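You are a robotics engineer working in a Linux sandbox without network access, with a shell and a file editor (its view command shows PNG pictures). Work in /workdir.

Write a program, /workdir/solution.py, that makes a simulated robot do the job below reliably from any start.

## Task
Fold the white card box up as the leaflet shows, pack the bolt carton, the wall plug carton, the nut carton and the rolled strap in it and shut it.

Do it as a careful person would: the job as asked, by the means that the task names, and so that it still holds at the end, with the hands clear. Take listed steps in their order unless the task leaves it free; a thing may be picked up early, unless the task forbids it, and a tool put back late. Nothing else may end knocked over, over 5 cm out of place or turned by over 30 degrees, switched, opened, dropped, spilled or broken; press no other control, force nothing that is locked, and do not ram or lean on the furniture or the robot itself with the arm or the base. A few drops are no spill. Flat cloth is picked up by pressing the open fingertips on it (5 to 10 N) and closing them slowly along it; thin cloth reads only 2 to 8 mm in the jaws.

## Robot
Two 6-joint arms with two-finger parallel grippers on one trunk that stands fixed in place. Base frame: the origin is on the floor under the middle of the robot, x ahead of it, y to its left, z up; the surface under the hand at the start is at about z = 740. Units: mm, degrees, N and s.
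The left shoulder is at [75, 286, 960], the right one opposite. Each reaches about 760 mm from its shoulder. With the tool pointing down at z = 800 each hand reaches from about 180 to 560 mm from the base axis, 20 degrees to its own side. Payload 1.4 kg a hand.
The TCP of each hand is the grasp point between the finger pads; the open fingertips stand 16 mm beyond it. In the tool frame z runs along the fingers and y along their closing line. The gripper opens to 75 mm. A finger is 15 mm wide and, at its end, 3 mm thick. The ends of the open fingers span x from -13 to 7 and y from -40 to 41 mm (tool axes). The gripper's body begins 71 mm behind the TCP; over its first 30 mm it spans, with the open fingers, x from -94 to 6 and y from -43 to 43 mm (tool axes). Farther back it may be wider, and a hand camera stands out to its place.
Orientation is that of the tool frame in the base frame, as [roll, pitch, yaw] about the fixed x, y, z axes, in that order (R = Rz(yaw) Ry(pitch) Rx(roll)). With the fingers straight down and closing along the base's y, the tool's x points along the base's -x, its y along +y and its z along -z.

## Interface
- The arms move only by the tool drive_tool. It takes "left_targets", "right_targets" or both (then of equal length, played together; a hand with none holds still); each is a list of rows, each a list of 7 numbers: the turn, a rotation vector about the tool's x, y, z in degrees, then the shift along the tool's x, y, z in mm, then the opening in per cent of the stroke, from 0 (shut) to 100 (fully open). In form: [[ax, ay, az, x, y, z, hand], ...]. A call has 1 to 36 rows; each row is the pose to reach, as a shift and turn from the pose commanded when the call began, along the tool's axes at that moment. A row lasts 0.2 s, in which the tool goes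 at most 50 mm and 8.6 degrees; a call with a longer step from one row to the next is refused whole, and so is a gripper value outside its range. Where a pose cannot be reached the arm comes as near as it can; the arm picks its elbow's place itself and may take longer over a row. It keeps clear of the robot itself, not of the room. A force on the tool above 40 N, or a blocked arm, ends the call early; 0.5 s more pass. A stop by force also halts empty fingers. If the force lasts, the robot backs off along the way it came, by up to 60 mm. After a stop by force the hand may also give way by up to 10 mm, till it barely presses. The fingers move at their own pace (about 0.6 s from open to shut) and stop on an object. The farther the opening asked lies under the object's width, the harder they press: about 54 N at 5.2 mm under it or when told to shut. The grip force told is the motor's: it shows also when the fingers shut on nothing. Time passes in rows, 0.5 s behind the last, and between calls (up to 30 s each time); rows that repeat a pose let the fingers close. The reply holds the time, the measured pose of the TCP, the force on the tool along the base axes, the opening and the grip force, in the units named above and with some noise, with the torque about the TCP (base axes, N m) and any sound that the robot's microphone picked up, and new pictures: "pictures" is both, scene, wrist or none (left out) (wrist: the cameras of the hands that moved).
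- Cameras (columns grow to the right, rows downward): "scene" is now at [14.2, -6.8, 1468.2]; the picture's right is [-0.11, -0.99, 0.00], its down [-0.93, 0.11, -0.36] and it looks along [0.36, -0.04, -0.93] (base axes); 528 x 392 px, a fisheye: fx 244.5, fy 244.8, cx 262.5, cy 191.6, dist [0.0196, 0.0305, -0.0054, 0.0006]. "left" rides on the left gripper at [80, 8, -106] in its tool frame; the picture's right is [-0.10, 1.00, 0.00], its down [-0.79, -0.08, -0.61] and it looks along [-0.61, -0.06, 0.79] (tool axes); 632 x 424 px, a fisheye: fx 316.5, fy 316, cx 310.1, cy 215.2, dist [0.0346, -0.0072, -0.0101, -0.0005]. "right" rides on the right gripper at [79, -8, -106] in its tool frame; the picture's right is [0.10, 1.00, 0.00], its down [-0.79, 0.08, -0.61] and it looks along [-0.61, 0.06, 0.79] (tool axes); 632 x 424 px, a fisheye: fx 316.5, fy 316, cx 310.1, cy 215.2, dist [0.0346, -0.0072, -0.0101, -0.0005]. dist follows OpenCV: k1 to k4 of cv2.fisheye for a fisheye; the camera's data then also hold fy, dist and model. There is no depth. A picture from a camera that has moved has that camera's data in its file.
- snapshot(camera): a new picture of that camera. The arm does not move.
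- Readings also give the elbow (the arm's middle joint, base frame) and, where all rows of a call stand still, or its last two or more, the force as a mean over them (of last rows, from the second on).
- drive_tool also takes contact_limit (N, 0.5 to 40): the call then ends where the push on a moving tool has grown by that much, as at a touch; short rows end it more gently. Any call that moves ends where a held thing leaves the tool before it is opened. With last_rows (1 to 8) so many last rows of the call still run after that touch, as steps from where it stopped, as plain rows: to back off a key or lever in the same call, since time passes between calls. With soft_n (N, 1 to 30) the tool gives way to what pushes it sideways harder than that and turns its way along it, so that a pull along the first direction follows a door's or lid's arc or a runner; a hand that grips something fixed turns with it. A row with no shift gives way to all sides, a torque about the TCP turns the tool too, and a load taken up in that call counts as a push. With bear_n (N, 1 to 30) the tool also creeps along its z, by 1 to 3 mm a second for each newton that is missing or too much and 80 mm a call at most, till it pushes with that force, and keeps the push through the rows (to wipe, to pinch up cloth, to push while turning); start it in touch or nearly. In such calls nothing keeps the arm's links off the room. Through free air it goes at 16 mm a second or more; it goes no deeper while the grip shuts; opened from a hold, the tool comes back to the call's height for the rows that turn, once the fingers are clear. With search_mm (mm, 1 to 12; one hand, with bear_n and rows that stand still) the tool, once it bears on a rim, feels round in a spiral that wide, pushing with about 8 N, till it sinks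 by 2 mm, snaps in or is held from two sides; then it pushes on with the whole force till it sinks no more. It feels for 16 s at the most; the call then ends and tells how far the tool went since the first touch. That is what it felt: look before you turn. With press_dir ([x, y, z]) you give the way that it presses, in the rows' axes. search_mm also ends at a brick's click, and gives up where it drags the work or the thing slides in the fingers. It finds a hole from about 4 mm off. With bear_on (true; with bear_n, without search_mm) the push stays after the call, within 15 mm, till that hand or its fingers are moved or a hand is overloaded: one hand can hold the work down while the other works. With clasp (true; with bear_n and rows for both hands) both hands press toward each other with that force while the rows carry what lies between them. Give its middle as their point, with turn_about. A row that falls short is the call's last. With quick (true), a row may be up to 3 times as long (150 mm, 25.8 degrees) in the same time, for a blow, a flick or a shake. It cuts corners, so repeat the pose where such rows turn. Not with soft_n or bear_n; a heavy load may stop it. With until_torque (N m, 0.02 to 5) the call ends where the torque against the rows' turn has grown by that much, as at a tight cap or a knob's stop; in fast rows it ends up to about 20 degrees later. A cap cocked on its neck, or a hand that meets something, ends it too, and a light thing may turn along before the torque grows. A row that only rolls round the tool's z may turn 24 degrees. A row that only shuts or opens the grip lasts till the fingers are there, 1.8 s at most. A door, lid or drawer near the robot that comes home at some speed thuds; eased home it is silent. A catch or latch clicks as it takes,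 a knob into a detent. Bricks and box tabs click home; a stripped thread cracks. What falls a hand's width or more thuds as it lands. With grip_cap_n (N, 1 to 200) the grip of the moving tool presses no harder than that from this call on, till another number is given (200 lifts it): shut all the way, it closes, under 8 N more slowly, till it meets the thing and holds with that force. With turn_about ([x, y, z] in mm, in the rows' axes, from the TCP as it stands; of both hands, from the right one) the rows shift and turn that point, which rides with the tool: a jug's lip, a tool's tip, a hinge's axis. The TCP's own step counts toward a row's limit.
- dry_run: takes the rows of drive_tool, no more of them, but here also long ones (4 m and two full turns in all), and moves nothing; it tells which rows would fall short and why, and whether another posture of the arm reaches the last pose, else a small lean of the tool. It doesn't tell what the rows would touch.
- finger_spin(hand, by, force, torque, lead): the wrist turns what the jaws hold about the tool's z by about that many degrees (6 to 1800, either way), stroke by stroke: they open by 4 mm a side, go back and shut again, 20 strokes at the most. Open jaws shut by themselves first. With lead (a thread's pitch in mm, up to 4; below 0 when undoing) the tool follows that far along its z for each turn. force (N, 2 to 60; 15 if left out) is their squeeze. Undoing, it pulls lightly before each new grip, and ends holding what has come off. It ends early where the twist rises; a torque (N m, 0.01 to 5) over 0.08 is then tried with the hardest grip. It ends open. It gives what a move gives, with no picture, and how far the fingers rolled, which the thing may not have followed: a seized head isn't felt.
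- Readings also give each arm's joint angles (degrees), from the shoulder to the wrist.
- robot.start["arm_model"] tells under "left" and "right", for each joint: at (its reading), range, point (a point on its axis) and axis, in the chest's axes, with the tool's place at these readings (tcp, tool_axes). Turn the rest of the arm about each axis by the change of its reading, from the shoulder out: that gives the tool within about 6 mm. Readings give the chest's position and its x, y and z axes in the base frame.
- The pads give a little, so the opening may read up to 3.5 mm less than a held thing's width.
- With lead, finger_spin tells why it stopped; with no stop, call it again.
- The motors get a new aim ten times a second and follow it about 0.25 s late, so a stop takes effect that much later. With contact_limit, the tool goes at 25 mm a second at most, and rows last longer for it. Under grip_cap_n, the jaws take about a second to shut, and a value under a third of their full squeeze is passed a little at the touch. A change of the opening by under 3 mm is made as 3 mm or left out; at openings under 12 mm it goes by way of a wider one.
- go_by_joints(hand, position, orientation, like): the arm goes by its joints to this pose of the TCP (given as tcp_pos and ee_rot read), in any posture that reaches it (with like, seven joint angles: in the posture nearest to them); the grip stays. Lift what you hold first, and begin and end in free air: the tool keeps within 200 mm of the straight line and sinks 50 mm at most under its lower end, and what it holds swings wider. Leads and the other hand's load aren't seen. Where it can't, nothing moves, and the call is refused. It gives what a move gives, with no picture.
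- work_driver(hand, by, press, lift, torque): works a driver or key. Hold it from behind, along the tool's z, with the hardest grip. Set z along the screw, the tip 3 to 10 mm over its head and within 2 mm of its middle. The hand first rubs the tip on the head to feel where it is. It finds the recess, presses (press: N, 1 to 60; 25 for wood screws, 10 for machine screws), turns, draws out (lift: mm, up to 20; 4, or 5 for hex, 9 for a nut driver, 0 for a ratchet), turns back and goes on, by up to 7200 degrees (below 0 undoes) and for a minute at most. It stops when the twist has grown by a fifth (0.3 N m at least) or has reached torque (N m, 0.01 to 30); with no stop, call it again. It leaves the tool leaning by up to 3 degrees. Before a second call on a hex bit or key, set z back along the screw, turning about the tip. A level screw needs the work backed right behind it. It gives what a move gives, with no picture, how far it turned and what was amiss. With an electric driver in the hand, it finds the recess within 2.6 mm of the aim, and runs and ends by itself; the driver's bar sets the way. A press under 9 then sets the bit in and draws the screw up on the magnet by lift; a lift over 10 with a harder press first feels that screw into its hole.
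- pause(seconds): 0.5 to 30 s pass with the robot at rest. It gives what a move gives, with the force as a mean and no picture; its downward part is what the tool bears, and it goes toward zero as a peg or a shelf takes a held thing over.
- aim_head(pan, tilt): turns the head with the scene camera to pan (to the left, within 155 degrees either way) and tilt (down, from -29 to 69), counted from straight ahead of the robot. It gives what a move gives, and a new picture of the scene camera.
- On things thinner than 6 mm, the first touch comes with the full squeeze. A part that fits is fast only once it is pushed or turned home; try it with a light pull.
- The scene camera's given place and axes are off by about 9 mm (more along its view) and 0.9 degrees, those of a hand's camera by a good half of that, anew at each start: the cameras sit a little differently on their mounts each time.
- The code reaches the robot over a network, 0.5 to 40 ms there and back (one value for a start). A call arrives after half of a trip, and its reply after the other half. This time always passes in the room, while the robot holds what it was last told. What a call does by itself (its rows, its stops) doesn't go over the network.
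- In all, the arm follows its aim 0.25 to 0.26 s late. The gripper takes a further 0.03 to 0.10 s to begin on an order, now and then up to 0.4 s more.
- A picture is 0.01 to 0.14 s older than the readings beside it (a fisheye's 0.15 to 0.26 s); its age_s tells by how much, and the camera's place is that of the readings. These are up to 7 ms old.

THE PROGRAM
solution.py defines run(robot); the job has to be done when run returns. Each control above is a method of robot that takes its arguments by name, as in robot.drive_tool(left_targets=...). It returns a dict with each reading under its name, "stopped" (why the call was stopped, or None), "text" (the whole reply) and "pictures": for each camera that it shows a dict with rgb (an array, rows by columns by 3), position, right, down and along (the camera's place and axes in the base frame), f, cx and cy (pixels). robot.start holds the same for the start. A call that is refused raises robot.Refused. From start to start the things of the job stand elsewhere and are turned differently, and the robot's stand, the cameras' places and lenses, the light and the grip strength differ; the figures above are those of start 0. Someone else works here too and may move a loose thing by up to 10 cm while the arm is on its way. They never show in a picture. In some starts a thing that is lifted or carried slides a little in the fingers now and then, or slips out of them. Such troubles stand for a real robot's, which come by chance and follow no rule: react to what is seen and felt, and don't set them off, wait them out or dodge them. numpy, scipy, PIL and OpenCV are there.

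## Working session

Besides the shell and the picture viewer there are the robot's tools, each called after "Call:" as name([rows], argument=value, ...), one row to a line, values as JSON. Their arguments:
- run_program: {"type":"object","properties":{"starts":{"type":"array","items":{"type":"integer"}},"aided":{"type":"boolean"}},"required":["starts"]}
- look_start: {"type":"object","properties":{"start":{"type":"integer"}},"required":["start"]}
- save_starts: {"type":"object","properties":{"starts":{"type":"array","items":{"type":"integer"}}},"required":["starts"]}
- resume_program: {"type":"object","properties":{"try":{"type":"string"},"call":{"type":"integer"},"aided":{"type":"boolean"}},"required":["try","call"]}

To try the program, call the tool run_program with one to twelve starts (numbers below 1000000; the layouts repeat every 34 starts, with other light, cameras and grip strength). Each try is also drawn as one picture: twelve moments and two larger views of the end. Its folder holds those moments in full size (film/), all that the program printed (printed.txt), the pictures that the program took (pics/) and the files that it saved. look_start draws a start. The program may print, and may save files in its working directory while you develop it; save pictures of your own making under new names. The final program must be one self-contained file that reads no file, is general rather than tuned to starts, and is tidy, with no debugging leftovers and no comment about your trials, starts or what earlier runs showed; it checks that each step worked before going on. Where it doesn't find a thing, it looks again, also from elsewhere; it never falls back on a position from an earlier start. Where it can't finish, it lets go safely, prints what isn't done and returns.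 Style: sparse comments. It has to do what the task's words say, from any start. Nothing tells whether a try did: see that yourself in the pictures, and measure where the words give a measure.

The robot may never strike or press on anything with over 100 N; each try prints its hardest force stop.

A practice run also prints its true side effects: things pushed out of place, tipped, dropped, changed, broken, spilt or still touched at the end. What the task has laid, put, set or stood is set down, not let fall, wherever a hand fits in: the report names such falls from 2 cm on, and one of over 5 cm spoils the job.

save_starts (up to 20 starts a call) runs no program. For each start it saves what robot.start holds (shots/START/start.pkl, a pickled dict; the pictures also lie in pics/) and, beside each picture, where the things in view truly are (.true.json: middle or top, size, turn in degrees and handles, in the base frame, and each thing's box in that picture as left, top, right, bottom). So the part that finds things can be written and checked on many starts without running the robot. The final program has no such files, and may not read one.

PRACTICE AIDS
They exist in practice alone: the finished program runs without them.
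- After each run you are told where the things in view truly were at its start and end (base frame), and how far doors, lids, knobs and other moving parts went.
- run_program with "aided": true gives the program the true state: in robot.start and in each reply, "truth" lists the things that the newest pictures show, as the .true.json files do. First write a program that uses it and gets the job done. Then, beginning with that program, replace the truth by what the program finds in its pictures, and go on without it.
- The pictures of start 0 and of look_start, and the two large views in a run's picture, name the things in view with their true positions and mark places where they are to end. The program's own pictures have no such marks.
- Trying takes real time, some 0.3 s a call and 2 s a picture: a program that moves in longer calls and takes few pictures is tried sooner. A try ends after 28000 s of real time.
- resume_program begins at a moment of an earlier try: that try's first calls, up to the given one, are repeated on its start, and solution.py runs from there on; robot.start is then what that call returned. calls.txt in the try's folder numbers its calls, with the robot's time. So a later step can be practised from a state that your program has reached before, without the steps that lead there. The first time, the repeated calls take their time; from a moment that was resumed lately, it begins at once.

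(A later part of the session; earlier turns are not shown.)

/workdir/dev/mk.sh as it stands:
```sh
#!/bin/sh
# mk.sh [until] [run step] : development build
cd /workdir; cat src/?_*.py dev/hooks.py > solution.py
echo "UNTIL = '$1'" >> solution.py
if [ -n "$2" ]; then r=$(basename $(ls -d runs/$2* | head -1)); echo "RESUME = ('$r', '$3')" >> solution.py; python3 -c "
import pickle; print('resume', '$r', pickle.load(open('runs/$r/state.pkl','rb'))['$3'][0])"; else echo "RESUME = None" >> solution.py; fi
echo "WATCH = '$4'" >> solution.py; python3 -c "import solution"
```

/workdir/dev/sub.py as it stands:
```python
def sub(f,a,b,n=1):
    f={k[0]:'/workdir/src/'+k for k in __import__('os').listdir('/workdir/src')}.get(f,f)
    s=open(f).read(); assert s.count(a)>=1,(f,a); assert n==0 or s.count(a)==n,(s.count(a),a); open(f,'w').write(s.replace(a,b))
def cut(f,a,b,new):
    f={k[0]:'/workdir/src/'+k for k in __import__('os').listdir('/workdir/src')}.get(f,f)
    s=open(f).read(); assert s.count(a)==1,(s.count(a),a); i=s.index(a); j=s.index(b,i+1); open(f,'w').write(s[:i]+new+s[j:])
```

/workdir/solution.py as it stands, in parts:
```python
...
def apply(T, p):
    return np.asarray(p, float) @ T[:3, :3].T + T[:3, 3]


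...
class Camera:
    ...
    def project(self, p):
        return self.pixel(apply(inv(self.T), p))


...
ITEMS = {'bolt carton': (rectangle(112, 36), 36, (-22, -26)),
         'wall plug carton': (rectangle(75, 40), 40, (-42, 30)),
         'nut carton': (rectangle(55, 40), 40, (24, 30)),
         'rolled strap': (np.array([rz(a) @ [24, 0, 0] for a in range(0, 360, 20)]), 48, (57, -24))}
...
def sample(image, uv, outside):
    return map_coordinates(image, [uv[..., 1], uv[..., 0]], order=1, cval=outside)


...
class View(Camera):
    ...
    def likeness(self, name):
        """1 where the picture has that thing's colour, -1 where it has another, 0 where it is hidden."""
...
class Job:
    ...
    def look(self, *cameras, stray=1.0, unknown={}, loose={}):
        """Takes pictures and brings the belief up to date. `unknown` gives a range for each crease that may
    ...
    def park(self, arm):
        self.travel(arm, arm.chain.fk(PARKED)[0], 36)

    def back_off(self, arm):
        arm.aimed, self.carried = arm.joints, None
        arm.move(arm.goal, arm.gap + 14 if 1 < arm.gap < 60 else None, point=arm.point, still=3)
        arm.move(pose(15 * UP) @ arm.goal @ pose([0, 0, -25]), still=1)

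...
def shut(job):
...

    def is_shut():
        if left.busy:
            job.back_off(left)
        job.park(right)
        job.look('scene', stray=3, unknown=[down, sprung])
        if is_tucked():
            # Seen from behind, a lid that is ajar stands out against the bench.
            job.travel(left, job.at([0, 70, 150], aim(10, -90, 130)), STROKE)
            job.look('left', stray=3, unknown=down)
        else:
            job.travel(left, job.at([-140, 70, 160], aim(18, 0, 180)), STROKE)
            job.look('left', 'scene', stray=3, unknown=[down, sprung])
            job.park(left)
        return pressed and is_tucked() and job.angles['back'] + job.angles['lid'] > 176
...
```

```bash
cd /workdir && cat src/d_sight.py
```

```text
# Sight

NAMES = list(PANELS)
PARENT = np.array([NAMES.index(PANELS[name][0] or name) for name in NAMES])
SLOTS = [np.array([(s * 38, -72), (s * 38, -67), (s * 74, -67), (s * 74, -72)][::s], float) for s in (1, -1)]
CORNER = np.array([-170, -200])


def label_map():
    """Which panel each square millimetre of the flat blank belongs to, -1 for none."""
    labels = np.full((530, 341), -1, np.int32)
    for k, name in enumerate(NAMES):
        cv2.fillPoly(labels, [np.int32((PANELS[name][3] - CORNER) * 16)], k, shift=4)
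    return labels


LABELS = label_map()


def label_at(p):
    i = np.clip(np.nan_to_num(p[..., :2] - CORNER).round(), 0, [340, 529]).astype(int)
    return LABELS[i[..., 1], i[..., 0]]


def make_edges(length=16):
    """Short pieces of the blank's cut edges and creases."""
    rows = []
    for k, name in enumerate(NAMES):
        parent, _, _, outline = PANELS[name]
        for ring in [outline] + SLOTS * (parent is None):
            for a, b in zip(ring, np.roll(ring, -1, 0)):
                size = np.linalg.norm(b - a)
                if size < 9:
                    continue
                t, n = (b - a) / size, int(np.ceil(size / length))
                out = np.array([t[1], -t[0]])
                for s in (np.arange(n) + 0.5) / n:
                    p = a + t * (1.5 + s * (size - 3))
                    other = label_at(p + 1.6 * out) if ring is outline else -1
                    if other < 0 or NAMES[other] == parent:
                        rows.append([k, other >= 0, *p, CARD / 2, *(t * (size - 3) / n / 2), 0, *out, 0])
    rows = np.array(rows)
    return rows[:, 0].astype(int), rows[:, 1] > 0, rows[:, 2:5], rows[:, 5:8], rows[:, 8:]


EDGE_PANEL, EDGE_CREASE, EDGE_AT, EDGE_HALF, EDGE_OUT = make_edges()


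def carried_by(name):
    return [name] + [n for k in NAMES if PANELS[k][0] == name for n in carried_by(k)]


EDGE_ON = {name: np.isin(EDGE_PANEL, [NAMES.index(n) for n in carried_by(name)]) for name in NAMES}


def first_card(eye, points, poses, *skip):
    """The first panel along each ray from the eye through the points (-1 for none), and how far off it is."""
    rays = points - eye
    rays /= np.linalg.norm(rays, axis=1)[:, None]
    first, nearest = np.full(len(points), -1), np.full(len(points), np.inf)
    for k, T in enumerate(poses):
        e, d = (eye - T[:3, 3]) @ T[:3, :3], rays @ T[:3, :3]
        t = (CARD / 2 - e[2]) / (d[:, 2] + 1e-9)
        hit = (t > 0) & (t < nearest) & (label_at(e + t[:, None] * d) == k)
        for panels in skip:
            hit &= panels != k
        first[hit], nearest[hit] = k, t[hit]
    return first, nearest


def tucked_away(angles):
    """Marks the panels that lie out of sight between or behind others."""
    names = []
    if angles['wall'] > 75 and angles['top'] + angles['inner'] > 160:
        names += ['near front ear', 'far front ear']
    if angles['back'] > 75 and angles['lid'] > 80:
        names += ['near wing', 'far wing', 'near back ear', 'far back ear', 'flap', 'inner']
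    return np.isin(NAMES, names)


def sample(image, uv, outside):
    return map_coordinates(image, [uv[..., 1], uv[..., 0]], order=1, cval=outside)


RIM = 1.09
FAINT = 0.045
NEUTRAL = 0.35
# Logarithms of red over green and of blue over green, counted from white; some range from pale to deep.
COLOURS = {'card': [(0, 0)], 'board': [(-0.22, -0.1)], 'wood': [(0.2, -0.38)], 'bolt carton': [(-0.38, 0.45)],
           'nut carton': [(0.85, -0.12)], 'chipboard': [(0.27, -0.78), (0.36, -0.87)],
           'wall plug carton': np.linspace((0.07, -0.88), (0.24, -1.5), 5),
           'rolled strap': np.linspace((0.62, -0.92), (0.76, -1.26), 3)}


class View(Camera):
    """A picture made ready for finding the card's edges in it."""

    def __init__(self, pic, arm):
        super().__init__(pic)
        self.arm, self.name, self.read = arm, arm.h if arm else 'scene', self.T
        self.grey = cv2.GaussianBlur(self.rgb[..., 2].astype(np.float32), (0, 0), 0.7) + 12
        level = np.log(cv2.GaussianBlur(self.rgb.astype(np.float32), (0, 0), 0.8) + 6)
        self.hue, self.warmth = level[..., [0, 2]] - level[..., 1:2], level[..., 0] - level[..., 2]
        if arm:
            self.on_tool, self.bare = inv(read_pose(arm.job.now, arm.h)) @ self.T, arm.joints - arm.zero

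    def mask(self, balls):
        """Notes where the robot hides the view."""
        hidden = np.zeros(self.grey.shape, np.uint8)
        q = apply(inv(self.T), balls[:, :3])
        far = np.linalg.norm(q, axis=1)
        keep = (far > np.maximum(1.1 * balls[:, 3], 60)) & (q[:, 2] > 0.15 * far)
        for (u, v), r in zip(self.pixel(q[keep]), np.arcsin(balls[keep, 3] / far[keep]) * self.f[0]):
            cv2.circle(hidden, (int(u), int(v)), int(1.1 * r + 2), 1, -1)
        rgb = self.rgb.astype(int)
        dark = (rgb.max(2) < 0.42 * np.percentile(rgb.max(2), 92)) & (rgb[..., 0] < 1.3 * rgb[..., 2] + 6)
        dark = cv2.dilate(cv2.morphologyEx(dark.astype(np.uint8), cv2.MORPH_OPEN, np.ones((7, 7))), np.ones((5, 5)))
        near = cv2.dilate(hidden, np.ones((31, 31)))
        v, u = np.indices(hidden.shape)
        rim = np.hypot(u - self.c[0], v - self.c[1]) > RIM * self.f[0]
        self.hidden = (hidden | (dark & near) | rim).astype(np.float32)

    def edges(self, frame, angles):
        """The pieces of edge that should show: index, place, pixel, half length and normal in pixels, and
        whether it is known that the normal points to the darker side."""
        poses, eye = np.array(list(unfold(frame, angles).values())), self.T[:3, 3]
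        bend = np.array([angles.get(n, 0) for n in NAMES])[EDGE_PANEL]
        i = np.flatnonzero((~EDGE_CREASE | (bend > 30)) & ~tucked_away(angles)[EDGE_PANEL])
        own, crease = EDGE_PANEL[i], EDGE_CREASE[i]
        joined = np.where(crease, PARENT[own], own)
        p, half, out = (np.einsum('nij,nj->ni', poses[own, :3, :3], x[i]) for x in (EDGE_AT, EDGE_HALF, EDGE_OUT))
        p += poses[own, :3, 3]
        far = np.linalg.norm(eye - p, axis=1)
        across = np.cross(half, eye - p)
        across *= (np.sign((across * out).sum(1)) / (np.linalg.norm(across, axis=1) + 1e-9))[:, None]
        beyond = first_card(eye, p + across * (3 + far / 150)[:, None], poses)[0]
        # Faces are the brighter the more they look upward, and a cut edge is dark.
        side = np.sign(((eye - poses[:, :3, 3]) * poses[:, :3, 2]).sum(1))
        face = poses[:, :3, 2] * side[:, None]
        lighter = np.where(beyond < 0, 1, face[own, 2] - face[beyond, 2])
        cut = ~crease & ((out * (eye - p)).sum(1) > 0.25 * far)
        sure, sign = cut | (np.abs(lighter) > 0.45), np.where(lighter < -0.45, -1, 1)
        corner = (face[own] + face[joined]) / np.maximum(1 + (face[own] * face[joined]).sum(1), 0.5)[:, None]
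        corner *= np.where(cut, sign, 1)[:, None]
        p = p + CARD / 2 * np.where((side[own] == side[joined])[:, None], corner, across)
        clear = first_card(eye, p, poses, own, joined)[1] > far - 3
        uv = self.project(p)
        t = self.project(p + half) - uv
        size = np.linalg.norm(t, axis=1)
        normal = t[:, ::-1] * [1, -1] / (size[:, None] + 1e-9)
        normal *= (sign * np.sign(((self.project(p + across) - uv) * normal).sum(1)))[:, None]
        ok = clear & (sure | ~crease) & (size > 0.8) & (sample(self.hidden, uv, 1) < 0.5)
        return [x[ok] for x in (i, p, uv, t, normal, sure)]

    def contrast(self, uv, t, normal, sure, reach):
        """Offsets along the normals and the step in brightness at each; NaN where it is hidden."""
        s = np.arange(-reach - 1, reach + 1.01, 0.5)
        q = uv[:, None, None] + s[:, None, None] * normal[:, None, None]
        q = q + np.linspace(-1, 1, 7)[:, None] * t[:, None, None]
        level, warmth = (sample(image, q, 1).mean(2) for image in (self.grey, self.warmth))
        step = (level[:, :-4] - level[:, 4:]) / np.maximum(level[:, :-4], level[:, 4:])
        warmer = warmth[:, 4:] - warmth[:, :-4]
        step = np.where(sure[:, None], np.maximum(step + 0.6 * warmer, -0.35 * step), np.abs(step))
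        hidden = sample(self.hidden, q[:, :, ::3], 1).max(2) > 0.1
        return s[2:-2], np.where(hidden[:, :-4] | hidden[:, 4:], np.nan, step)

    def support(self, t, sure, step):
        """What each step in brightness tells for an edge there, or against it."""
        worth = np.minimum(np.linalg.norm(t, axis=1) / 5, 1) * np.where(sure, 1, 0.4)
        return np.nan_to_num(np.clip(step / np.where(sure, 0.28, 0.18)[:, None], 0, 1) - NEUTRAL) * worth[:, None]

    def whitest(self):
        """Hue of the palest things in view."""
        blue, usable = self.rgb[..., 2], (self.hidden == 0) & (self.rgb.max(2) < 250)
        return np.median(self.hue[usable & (blue >= np.percentile(blue[usable], 95))], 0)

    def likeness(self, name):
        """1 where the picture has that thing's colour, -1 where it has another, 0 where it is hidden."""
        red, blue = cv2.split(self.hue - self.white)
        gaps = {k: np.min([np.hypot(red - r, blue - b) for r, b in np.float32(shades)], 0)
                for k, shades in COLOURS.items()}
        own = gaps.pop(name)
        like = np.clip((np.min(list(gaps.values()), 0) - own) / 0.12, -1, 1)
        like[self.rgb.max(2) < (0.4 if name == 'card' else 0.12) * np.percentile(self.rgb.max(2), 95)] = -1
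        if name in ITEMS:
            like = cv2.morphologyEx(like, cv2.MORPH_CLOSE, np.ones((7, 7) if self.arm else (3, 3)))
        return (like * (1 - self.hidden)).astype(np.float32)

    def match(self, like, shape, at, reach, cell, yaws, rim):
        """Best place for a shape (sets of points, each a convex piece) on the level plane through `at`:
        gives its score, from -1 to 1, and its pose."""
        eye = self.T[:3, 3]
        z = at[2] + min(ITEM_HEIGHT, np.median(np.vstack(shape)[:, 2]))

        def shadow(p):
            return (eye + (p - eye) * (z - eye[2]) / np.minimum(p[:, 2:] - eye[2], -20) - at)[:, :2] / cell
        shadows = [[shadow(apply(pose(at, rz(yaw)), piece)) for piece in shape] for yaw in yaws]
        m, n = int(max(np.abs(np.vstack(s)).max() for s in shadows) + rim / cell) + 2, int(reach / cell)
        x, y = np.meshgrid(*[np.arange(-m - n, m + n + 1) * cell] * 2)
        flat = sample(like, self.project(np.stack([at[0] + x, at[1] + y, z + 0 * x], -1)), 0)
        best, disc = (-1, None), cv2.getStructuringElement(cv2.MORPH_ELLIPSE, (2 * int(rim / cell) + 1,) * 2)
        for yaw, pieces in zip(yaws, shadows):
            inside = np.zeros((2 * m + 1,) * 2, np.float32)
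            for piece in pieces:
                cv2.fillConvexPoly(inside, cv2.convexHull(np.int32((piece + m) * 16)), 1, shift=4)
            around = cv2.dilate(inside, disc) - inside
            scores = cv2.matchTemplate(flat, (inside / inside.sum() - around / around.sum()) / 2, cv2.TM_CCORR)
            _, score, _, (i, j) = cv2.minMaxLoc(scores)
            if score > best[0]:
                best = score, pose(at + [(i - n) * cell, (j - n) * cell, 0], rz(yaw))
        return best

    def find(self, name, shape, at, reach, cell, yaws, rim):
        """A coarse match, then a fine one."""
        like = self.likeness(name)
        _, T = self.match(like, shape, np.asarray(at, float), reach, cell, yaws, rim)
        near = yaw_of(T) + np.linspace(-1, 1, 9) * (yaws[1] - yaws[0]) if len(yaws) > 1 else yaws
        return self.match(like, shape, T[:3, 3], 8 * cell, cell / 2.5, near, rim)

    def fingertip(self, guess):
        """Pixel of the dark fingertip's end near the guess, or None."""
        u, v = np.int32(guess) - [24, 26]
        window = cv2.resize(self.rgb[v:v + 56, u:u + 48].max(2).astype(np.float32), None, fx=4, fy=4,
                            interpolation=cv2.INTER_CUBIC)
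        dark, light = np.percentile(window, [5, 60])
        _, labels, stats, _ = cv2.connectedComponentsWithStats((window < (dark + light) / 2).astype(np.uint8))
        if light < 2.5 * dark or len(stats) < 2:
            return None
        k = 1 + stats[1:, 4].argmax()
        top = stats[k, 1]
        columns = np.flatnonzero(labels[min(top + 12, 223)] == k)
        if top > 4 and 27 <= len(columns) <= 40:
            return np.array([u + columns.mean() / 4 - 0.375, v + top / 4 - 0.5])


SLACK = np.array([0.1, 0.13, 0.16, 0.4, 0.4, 0.4])
PIVOT = np.array([0, -78.0, 0])


class Belief:
    """Where the box is, how it is folded, and how far off the arms' readings and the cameras' mounts are."""

    def __init__(self):
        spreads = {'box': [1, 1, 1], 'tilt': [0.05], 'bench': [3], 'scene mount': [5, 5, 7, 0.7, 0.7, 0.7]}
        for h in HANDS:
            spreads.update({h + ' zero': [1, 1, 1, 1.8, 1.8, 2.5], h + ' slack': SLACK,
                            h + ' mount': [3, 3, 4, 0.4, 0.4, 0.4]})
        spreads.update({name: [0.3] for name in NAMES[1:]})
        ends = np.cumsum([len(s) for s in spreads.values()])
        self.index = {k: np.arange(e - len(s), e) for (k, s), e in zip(spreads.items(), ends)}
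        self.x = np.zeros(ends[-1])
        self.P = np.diag(np.concatenate(list(spreads.values())) ** 2.0)
        self['bench'] = 740

    def __getitem__(self, key):
        x = self.x[self.index[key]]
        return x if len(x) > 1 else x[0]

    def __setitem__(self, key, value):
        self.x[self.index[key]] = value

    def spread(self, key):
        return np.sqrt(self.P.diagonal()[self.index[key]])

    def copy(self):
        twin = Belief()
        twin.x, twin.P = self.x.copy(), self.P.copy()
        return twin

    def reset(self, key, value, spread):
        i = self.index[key]
        self.x[i], self.P[i], self.P[:, i] = value, 0, 0
        self.P[i, i] = np.square(spread)

    def loosen(self, key, spread, keep=1.0):
        i = self.index[key]
        self.x[i] *= keep
        self.P[i] *= keep
        self.P[:, i] *= keep
        self.P[i, i] += np.square(spread)

    @property
    def footing(self):
        x, y, yaw = self['box']
        return pose([x, y, self['bench']], rz(yaw))

    @property
    def frame(self):
        return self.footing @ turn(PIVOT, ACROSS, self['tilt'])

    @property
    def angles(self):
        return {name: self[name] for name in NAMES[1:]}

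    def aim_view(self, view):
        """Puts the view's camera where it is believed to be. Gives the motions that its unknowns stand for."""
        T, moves, h = view.read, [], view.name
        if view.arm:
            tool, pts, axes = view.arm.chain.fk(view.bare + self[h + ' zero'] + self[h + ' slack'])
            T = tool @ view.on_tool
            moves = [(i, p, a) for k in (' zero', ' slack') for i, p, a in zip(self.index[h + k], pts, axes)]
        view.T = T = T @ pose(self[h + ' mount'][:3], rot(self[h + ' mount'][3:]))
        return moves + list(zip(self.index[h + ' mount'], [None] * 3 + [T[:3, 3]] * 3, [*T[:3, :3].T] * 2))

    def slopes(self, view, moves, p, normal, i=None):
        """How far each point moves along its normal in the picture with each unknown."""
        uv = view.project(p)
        g = np.stack([((view.project(p + 0.1 * e) - uv) * normal).sum(1) * 10 for e in np.eye(3)], 1)

        def slope(at, axis):
            return g @ axis if at is None else np.radians((np.cross(axis, p - at) * g).sum(1))
        J = np.zeros((len(p), len(self.x)))
        for k, at, axis in moves:
            J[:, k] = -slope(at, axis)
        if i is not None:
            F = self.footing
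            J[:, self.index['box']] = np.c_[g[:, :2], slope(F[:3, 3], UP)]
            J[:, self.index['tilt'][0]] = slope(apply(F, PIVOT), F[:3, 0])
            J[:, self.index['bench']] = g[:, 2:]
            for name, T in list(unfold(self.frame, self.angles).items())[1:]:
                _, at, axis, _ = PANELS[name]
                J[:, self.index[name][0]] = EDGE_ON[name][i] * slope(apply(T, at), T[:3, :3] @ axis)
        return J

    def fit_fingers(self, view):
        """Learns where a hand's camera sits from the tips of its open fingers."""
        for side in (-1, 1):
            moves = self.aim_view(view)[-6:]
            mount = self[view.name + ' mount']
            p = apply(view.T @ inv(view.on_tool @ pose(mount[:3], rot(mount[3:]))), [[6.5, side * 40, 16]] * 2)
            guess = view.project(p[0])
            seen = view.fingertip(guess)
            if seen is not None:
                J = self.slopes(view, moves, p, np.eye(2))
                weight = np.linalg.inv(J @ self.P @ J.T + 0.8 * np.eye(2))
                if (seen - guess) @ weight @ (seen - guess) < 16:
                    gain = self.P @ J.T @ weight
                    self.x, self.P = self.x + gain @ (seen - guess), self.P - gain @ J @ self.P

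    def measure(self, views, reach):
        """For all pieces of edge in view: slopes, offsets, steps in brightness, support and distance."""
        parts = []
        for view in views:
            moves = self.aim_view(view)
            i, p, uv, t, normal, sure = view.edges(self.frame, self.angles)
            s, step = view.contrast(uv, t, normal, sure, reach)
            parts.append((self.slopes(view, moves, p, normal, i), np.nan_to_num(step), view.support(t, sure, step),
                          np.linalg.norm(p - view.T[:3, 3], axis=1)))
        return s, *(np.concatenate(x) for x in zip(*parts))

    def fit(self, views):
        """Fits the model's edges to the pictures: a random search first, then least squares.
        Gives the support found and the share of the edges that showed."""
        x0, weight, random = self.x.copy(), np.linalg.inv(self.P), np.random.default_rng(0)
        P, reach = self.P, np.inf
        while reach > 9:
            J = self.measure(views, 1)[1]
            if len(J) < 6:
                self.x = x0
                return 0.0, 0.0
            reach = int(np.clip(3 * np.percentile(np.sqrt(((J @ P) * J).sum(1)), 85), 4, min(90, reach / 2)))
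            s, J, _, support, _ = self.measure(views, reach)
            best, widths = np.zeros((1, len(x0))), np.maximum(reach / np.array([4, 8, 14]), 1.2)
            for width in widths:
                d = np.arange(-int(3 * width), int(3 * width) + 1)[None] / 2
                table = grey_dilation(support, structure=-0.35 * (d / width) ** 2)
                table[:, [0, -1]] = 0
                draws = random.normal(size=(2400, len(x0))) @ np.linalg.cholesky(P).T
                dx = np.vstack([best, np.resize(best, draws.shape) + draws * random.uniform(0.3, 1.3, (2400, 1))])
                k = np.clip((dx @ J.T - s[0]) * 2 + 0.5, 0, len(s) - 1).astype(int)
                off = self.x - x0 + dx
                score = table[np.arange(len(J)), k].sum(1) - 0.5 * ((off @ weight) * off).sum(1) * 0.35
                best, P = dx[np.argsort(-score)[:12]], self.narrowed(weight, J, width)
            self.x, P = self.x + best[0], self.narrowed(weight, J, 1.5 * widths[-1])
        for reach in (5, 3, 2.5):
            s, J, step, support, far = self.measure(views, np.ceil(reach))
            peak = (step >= np.roll(step, 1, 1)) & (step >= np.roll(step, -1, 1)) & (step > FAINT)
            peak[:, [0, -1]] = False
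            k = (peak * np.sqrt(np.clip(step, 0, 0.5)) * np.maximum(0, 1 - 0.6 * (s / reach) ** 2)).argmax(1)
            n = np.flatnonzero(k > 0)
            a, b, c = (step[n, k[n] + d] for d in (-1, 0, 1))
            J, miss = J[n], s[k[n]] + 0.25 * (a - c) / (a - 2 * b + c - 1e-9)
            noise = np.hypot(reach / 4, 200 / far[n]) * np.clip(0.15 / b, 1, 2)
            dx = np.zeros(len(x0))
            for soft in (9, 3, 1.5, 1):
                w = 1 / (noise ** 2 + (miss - J @ dx) ** 2 / soft)
                P = np.linalg.inv(weight + (J.T * w) @ J)
                dx = P @ (J.T @ (w * miss) - weight @ (self.x - x0))
            self.x = self.x + dx
        self.P = (P + P.T) / 2
        total, share = self.judge(views)
        return total - 0.17 * (self.x - x0) @ weight @ (self.x - x0), share

    @staticmethod
    def narrowed(weight, J, width):
        P = np.linalg.inv(weight + J.T @ J * 4 / (len(J) * width ** 2))
        return (P + P.T) / 2

    def judge(self, views):
        total, most = 0.0, 1e-9
        for view in views:
            self.aim_view(view)
            _, _, uv, t, normal, sure = view.edges(self.frame, self.angles)
            step = view.contrast(uv, t, normal, sure, 1.5)[1]
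            total += view.support(t, sure, step).max(1).sum()
            most += view.support(t, sure, step * 0 + 1).max(1).sum()
        return total, total / most
```

```bash
cd /workdir && cp -r src dev/src_116 && python3 - <<'E'
exec(open('dev/sub.py').read())
sub('f','''    def is_shut():
        if left.busy:
            job.back_off(left)
        job.park(right)
        job.look('scene', stray=3, unknown=[down, sprung])
''','''    def is_covered():
        view, grid = job.view('scene'), np.mgrid[-90:91:6, -60:61:6, 25:26].reshape(3, -1).T
        uv = view.project(apply(job.frame, grid))
        showing = sum((sample(view.likeness(name), uv, 0) > 0).sum() for name in ITEMS)
        return showing < 10 and sample(view.hidden, uv, 1).mean() < 0.3

    def is_shut():
        if left.busy:
            job.back_off(left)
        job.park(right)
        job.look('scene', stray=3, unknown=down if pressed and is_covered() else [down, sprung])
''')
E
sh dev/mk.sh; grep -n "is_covered" solution.py; timeout 500 python3 dev/fake.py 30 33 2>&1 | tail -8 | cut -c1-200
```

```text
1993:    def is_covered():
2003:        job.look('scene', stray=3, unknown=down if pressed and is_covered() else [down, sprung])
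   catch<lift_side<fold_sides left block=-1
   bend_side<fold_sides left block=-1
layout 33 310.0: FAILED in shut AttributeError("'NoneType' object has no attribute 'project'")
CRASH
[269] FAILED AttributeError("'NoneType' object has no attribute 'project'") Traceback (most recent call last):
[269] FAILED Traceback (most recent call last):
   hold<fold_ears right block=-11
   pull<carry<pack right block=-2
```

```bash
cd /workdir && grep -n "view\|def look" dev/fake.py | head -20
```

```text
39:S.Job.look=lambda *a,**k:None; S.Job.view=lambda *a:None; S.Belief.fit_fingers=lambda *a:None; S.Job.spot=lambda *a:True
```

Call:
run_program(starts=[356,700,701,702], aided=true)

```text
start 356: the program ran to its end; ended at 938 s after 447 calls; force stops 0; side effects: none; picture: runs/117_start356/film.png
truly, at the start (base frame, mm): white card box middle [516.0, -6.0, 741.0], turned 20.0 degrees; bolt carton middle [696.0, -264.0, 763.0], turned -77.0 degrees; white card box inside top [515.0, -4.0, 743.0], turned 20.0 degrees; wall plug carton middle [630.0, -300.0, 763.0], turned -77.0 degrees; nut carton middle [548.0, -268.0, 763.0], turned -77.0 degrees; rolled strap middle [506.0, -354.0, 763.0], turned -77.0 degrees; white card box left back ear middle [360.0, 47.0, 741.0], turned to 0.0 degrees (shut 90.0, open 0.0); white card box left lid wing middle [336.0, 147.0, 741.0], turned to 0.0 degrees (shut 90.0, open 0.0); wax tin middle [470.0, -465.0, 761.0], turned -90.0 degrees; white card box left side middle [395.0, -49.0, 741.0], turned to 0.0 degrees (shut 90.0, open 0.0); white card box left front ear middle [431.0, -146.0, 741.0], turned to -0.0 degrees (shut 90.0, open 0.0); fittings board middle [594.0, -288.0, 746.0], turned -77.0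 degrees; white card box back wall middle [480.0, 91.0, 741.0], turned to -0.0 degrees (shut 90.0, open 0.0); wax pad middle [430.0, -538.0, 750.0], turned -90.0 degrees; white card box lid middle [447.0, 184.0, 741.0], turned to -0.0 degrees (shut 90.0, open 0.0); white card box inner wall middle [571.0, -158.0, 741.0], turned to -0.0 degrees (shut 90.0, open 0.0)
truly, at the end (base frame, mm): wax pad middle [430.0, -538.0, 750.0], turned -90.0 degrees; wax tin middle [470.0, -465.0, 761.0], turned -90.0 degrees; wax tin lid middle [470.0, -610.0, 746.0], turned -90.0 degrees; white card box back wall middle [462.0, 248.0, 768.0], turned to 87.7 degrees (shut 90.0, open 0.0); white card box left lid wing middle [369.0, 168.0, 773.0], turned to 88.0 degrees (shut 90.0, open 0.0); white card box left side middle [366.0, 163.0, 768.0], turned to 89.4 degrees (shut 90.0, open 0.0); white card box lid middle [467.0, 177.0, 793.0], turned to 93.2 degrees (shut 90.0, open 0.0); duster middle [670.0, -546.0, 762.0], its own corners [[746.0, -624.0, 741.0], [777.0, -512.0, 743.0], [623.0, -488.0, 741.0], [598.0, -679.0, 741.0]], 28% lying open; fittings board middle [594.0, -288.0, 746.0], turned -77.0 degrees
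truly, parts that move: white card box left back ear turns from 90 (shut) to 0 (open) degrees: 0 at the start, -6.6 to 152.3 on the way, 89.6 at the end; white card box left lid wing turns from 90 (shut) to 0 (open) degrees: 0 at the start, 0 to 145.4 on the way, 88 at the end; white card box left side turns from 90 (shut) to 0 (open) degrees: 0 at the start, 0 to 137.9 on the way, 89.4 at the end; white card box left front ear turns from 90 (shut) to 0 (open) degrees: -0 at the start, -6.7 to 151.5 on the way, 89.6 at the end; white card box back wall turns from 90 (shut) to 0 (open) degrees: -0 at the start, -1.3 to 90.5 on the way, 87.7 at the end; white card box lid turns from 90 (shut) to 0 (open) degrees: -0 at the start, -2.8 to 93.2 on the way, 93.2 at the end; white card box inner wall turns from 90 (shut) to 0 (open) degrees: -0 at the start, -0 to 109.8 on the way, 92.9 at the end; white card box wall top turns from 90 (shut) to 0 (open) degrees: -0 at the start, -0 to 97.5 on the way, 86.3 at the end
FAILED in prepare Failed('the box has been moved')
all steps done

start 700: the program ran to its end; ended at 887 s after 406 calls; force stops 0; side effects: none; picture: runs/117_start700/film.png
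truly, at the start (base frame, mm): white card box middle [447.0, 210.0, 741.0], turned -4.0 degrees; bolt carton middle [502.0, -140.0, 763.0], turned 87.0 degrees; white card box inside top [447.0, 212.0, 743.0], turned -4.0 degrees; wall plug carton middle [576.0, -125.0, 763.0], turned 87.0 degrees; nut carton middle [645.0, -179.0, 763.0], turned 87.0 degrees; rolled strap middle [710.0, -108.0, 763.0], turned 87.0 degrees; wax tin middle [420.0, -315.0, 761.0], turned -90.0 degrees; white card box left front ear middle [312.0, 117.0, 741.0], turned to -0.0 degrees (shut 90.0, open 0.0); white card box left side middle [319.0, 219.0, 741.0], turned to -0.0 degrees (shut 90.0, open 0.0); white card box front wall middle [440.0, 107.0, 741.0], turned to -0.0 degrees (shut 90.0, open 0.0); white card box wall top middle [438.0, 78.0, 741.0], turned to -0.0 degrees (shut 90.0, open 0.0); white card box inner wall middle [436.0, 48.0, 741.0], turned to -0.0 degrees (shut 90.0, open 0.0); wax pad middle [380.0, -388.0, 750.0], turned -90.0 degrees; white card box left back ear middle [326.0, 321.0, 741.0], turned to 0.0 degrees (shut 90.0, open 0.0); fittings board middle [607.0, -147.0, 746.0], turned 87.0 degrees; white card box back wall middle [454.0, 313.0, 741.0], turned to -0.0 degrees (shut 90.0, open 0.0)
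truly, at the end (base frame, mm): wax tin lid middle [420.0, -460.0, 746.0], turned -90.0 degrees; wax pad middle [380.0, -388.0, 750.0], turned -90.0 degrees; wax tin middle [420.0, -315.0, 761.0], turned -90.0 degrees; white card box back wall middle [405.0, 246.0, 768.0], turned to 88.0 degrees (shut 90.0, open 0.0); white card box left lid wing middle [314.0, 164.0, 773.0], turned to 88.0 degrees (shut 90.0, open 0.0); white card box lid middle [411.0, 176.0, 793.0], turned to 92.8 degrees (shut 90.0, open 0.0); white card box left side middle [311.0, 160.0, 768.0], turned to 89.4 degrees (shut 90.0, open 0.0); duster middle [620.0, -396.0, 762.0], its own corners [[696.0, -474.0, 741.0], [727.0, -362.0, 743.0], [573.0, -338.0, 741.0], [548.0, -529.0, 741.0]], 28% lying open; white card box right side middle [513.0, 179.0, 768.0], turned to 89.4 degrees (shut 90.0, open 0.0)
truly, parts that move: white card box left front ear turns from 90 (shut) to 0 (open) degrees: -0 at the start, -8.6 to 151.9 on the way, 89.6 at the end; white card box left side turns from 90 (shut) to 0 (open) degrees: -0 at the start, -0 to 138.8 on the way, 89.4 at the end; white card box front wall turns from 90 (shut) to 0 (open) degrees: -0 at the start, -3.1 to 90.5 on the way, 89.5 at the end; white card box wall top turns from 90 (shut) to 0 (open) degrees: -0 at the start, -0.3 to 97.1 on the way, 85.8 at the end; white card box inner wall turns from 90 (shut) to 0 (open) degrees: -0 at the start, -0 to 109.9 on the way, 93.4 at the end; white card box left back ear turns from 90 (shut) to 0 (open) degrees: 0 at the start, -8.6 to 152.4 on the way, 89.7 at the end; white card box back wall turns from 90 (shut) to 0 (open) degrees: -0 at the start, -1.3 to 90.5 on the way, 88 at the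 end; white card box left lid wing turns from 90 (shut) to 0 (open) degrees: 0 at the start, 0 to 144.6 on the way, 88 at the end
all steps done

start 701: the program ran to its end; ended at 909 s after 423 calls; force stops 0; side effects: none; picture: runs/117_start701/film.png
truly, at the start (base frame, mm): white card box middle [335.0, 207.0, 741.0], turned -1.0 degrees; bolt carton middle [433.0, -134.0, 763.0], turned 95.0 degrees; white card box inside top [335.0, 209.0, 743.0], turned -1.0 degrees; wall plug carton middle [504.0, -108.0, 763.0], turned 95.0 degrees; nut carton middle [580.0, -152.0, 763.0], turned 95.0 degrees; rolled strap middle [635.0, -72.0, 763.0], turned 95.0 degrees; white card box front wall middle [333.0, 104.0, 741.0], turned to -0.0 degrees (shut 90.0, open 0.0); white card box wall top middle [333.0, 74.0, 741.0], turned to -0.0 degrees (shut 90.0, open 0.0); white card box inner wall middle [332.0, 45.0, 741.0], turned to -0.0 degrees (shut 90.0, open 0.0); white card box left front ear middle [205.0, 107.0, 741.0], turned to -0.0 degrees (shut 90.0, open 0.0); wax tin lid middle [320.0, -460.0, 746.0], turned -90.0 degrees; wax pad middle [280.0, -388.0, 750.0], turned -90.0 degrees; white card box left side middle [207.0, 209.0, 741.0], turned to -0.0 degrees (shut 90.0, open 0.0); white card box right front ear middle [461.0, 103.0, 741.0], turned to -0.0 degrees (shut 90.0, open 0.0); white card box right side middle [463.0, 205.0, 741.0], turned to 0.0 degrees (shut 90.0, open 0.0); wax tin middle [320.0, -315.0, 761.0], turned -90.0 degrees
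truly, at the end (base frame, mm): wax tin lid middle [320.0, -460.0, 746.0], turned -90.0 degrees; wax pad middle [280.0, -388.0, 750.0], turned -90.0 degrees; wax tin middle [320.0, -315.0, 761.0], turned -90.0 degrees; duster middle [520.0, -396.0, 762.0], its own corners [[596.0, -474.0, 741.0], [627.0, -361.0, 743.0], [473.0, -338.0, 741.0], [449.0, -529.0, 741.0]], 28% lying open; white card box back wall middle [406.0, 244.0, 768.0], turned to 87.8 degrees (shut 90.0, open 0.0); white card box left lid wing middle [314.0, 162.0, 774.0], turned to 88.0 degrees (shut 90.0, open 0.0); white card box lid middle [411.0, 174.0, 794.0], turned to 92.4 degrees (shut 90.0, open 0.0); white card box left side middle [311.0, 158.0, 768.0], turned to 89.3 degrees (shut 90.0, open 0.0); white card box right side middle [513.0, 175.0, 768.0], turned to 89.3 degrees (shut 90.0, open 0.0)
truly, parts that move: white card box front wall turns from 90 (shut) to 0 (open) degrees: -0 at the start, -4.1 to 91 on the way, 89.5 at the end; white card box wall top turns from 90 (shut) to 0 (open) degrees: -0 at the start, -0.2 to 96.2 on the way, 84.8 at the end; white card box inner wall turns from 90 (shut) to 0 (open) degrees: -0 at the start, -1 to 108.9 on the way, 94.4 at the end; white card box left front ear turns from 90 (shut) to 0 (open) degrees: -0 at the start, -6.4 to 151.5 on the way, 89.6 at the end; white card box left side turns from 90 (shut) to 0 (open) degrees: -0 at the start, -0 to 137.8 on the way, 89.3 at the end; white card box right front ear turns from 90 (shut) to 0 (open) degrees: -0 at the start, -12.1 to 151.5 on the way, 89.6 at the end; white card box right side turns from 90 (shut) to 0 (open) degrees: 0 at the start, 0 to 140.5 on the way, 89.3 at the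 end; white card box lid flap turns from 90 (shut) to 0 (open) degrees: 0 at the start, -13.3 to 102.1 on the way, 87.4 at the end
all steps done

start 702: the program ran to its end; ended at 852 s after 393 calls; force stops 0; side effects: none; picture: runs/117_start702/film.png
truly, at the start (base frame, mm): white card box middle [442.0, 207.0, 741.0], turned -7.0 degrees; bolt carton middle [435.0, -95.0, 763.0], turned 71.0 degrees; white card box inside top [442.0, 209.0, 743.0], turned -7.0 degrees; wall plug carton middle [511.0, -101.0, 763.0], turned 71.0 degrees; nut carton middle [562.0, -172.0, 763.0], turned 71.0 degrees; rolled strap middle [644.0, -121.0, 763.0], turned 71.0 degrees; white card box left side middle [315.0, 223.0, 741.0], turned to 0.0 degrees (shut 90.0, open 0.0); white card box left back ear middle [327.0, 325.0, 741.0], turned to 0.0 degrees (shut 90.0, open 0.0); white card box back wall middle [455.0, 310.0, 741.0], turned to -0.0 degrees (shut 90.0, open 0.0); white card box left front ear middle [302.0, 121.0, 741.0], turned to -0.0 degrees (shut 90.0, open 0.0); white card box front wall middle [429.0, 105.0, 741.0], turned to -0.0 degrees (shut 90.0, open 0.0); white card box wall top middle [426.0, 75.0, 741.0], turned to -0.0 degrees (shut 90.0, open 0.0); white card box inner wall middle [422.0, 46.0, 741.0], turned to -0.0 degrees (shut 90.0, open 0.0); wax pad middle [330.0, -388.0, 750.0], turned -90.0 degrees; wax tin lid middle [370.0, -460.0, 746.0], turned -90.0 degrees; white card box right side middle [569.0, 192.0, 741.0], turned to 0.0 degrees (shut 90.0, open 0.0)
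truly, at the end (base frame, mm): wax tin lid middle [370.0, -460.0, 746.0], turned -90.0 degrees; wax pad middle [330.0, -388.0, 750.0], turned -90.0 degrees; wax tin middle [370.0, -315.0, 761.0], turned -90.0 degrees; white card box back wall middle [405.0, 246.0, 768.0], turned to 88.7 degrees (shut 90.0, open 0.0); duster middle [570.0, -396.0, 762.0], its own corners [[646.0, -474.0, 741.0], [677.0, -362.0, 743.0], [523.0, -338.0, 741.0], [498.0, -529.0, 741.0]], 28% lying open; white card box left lid wing middle [314.0, 164.0, 773.0], turned to 88.0 degrees (shut 90.0, open 0.0); white card box lid middle [411.0, 175.0, 793.0], turned to 92.3 degrees (shut 90.0, open 0.0); white card box left side middle [310.0, 161.0, 768.0], turned to 89.4 degrees (shut 90.0, open 0.0); white card box right side middle [513.0, 178.0, 768.0], turned to 89.4 degrees (shut 90.0, open 0.0)
truly, parts that move: white card box left side turns from 90 (shut) to 0 (open) degrees: 0 at the start, 0 to 137.6 on the way, 89.4 at the end; white card box left back ear turns from 90 (shut) to 0 (open) degrees: 0 at the start, -6 to 151.9 on the way, 90.2 at the end; white card box back wall turns from 90 (shut) to 0 (open) degrees: -0 at the start, -1.3 to 90.5 on the way, 88.7 at the end; white card box left front ear turns from 90 (shut) to 0 (open) degrees: -0 at the start, -6 to 151.7 on the way, 89.6 at the end; white card box front wall turns from 90 (shut) to 0 (open) degrees: -0 at the start, -7.8 to 90.5 on the way, 89.5 at the end; white card box wall top turns from 90 (shut) to 0 (open) degrees: -0 at the start, -0.1 to 95.1 on the way, 85.1 at the end; white card box inner wall turns from 90 (shut) to 0 (open) degrees: -0 at the start, -0 to 109.5 on the way, 94.1 at the end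; white card box right side turns from 90 (shut) to 0 (open) degrees: 0 at the start, 0 to 140.9 on the way, 89.4 at the end
all steps done
```

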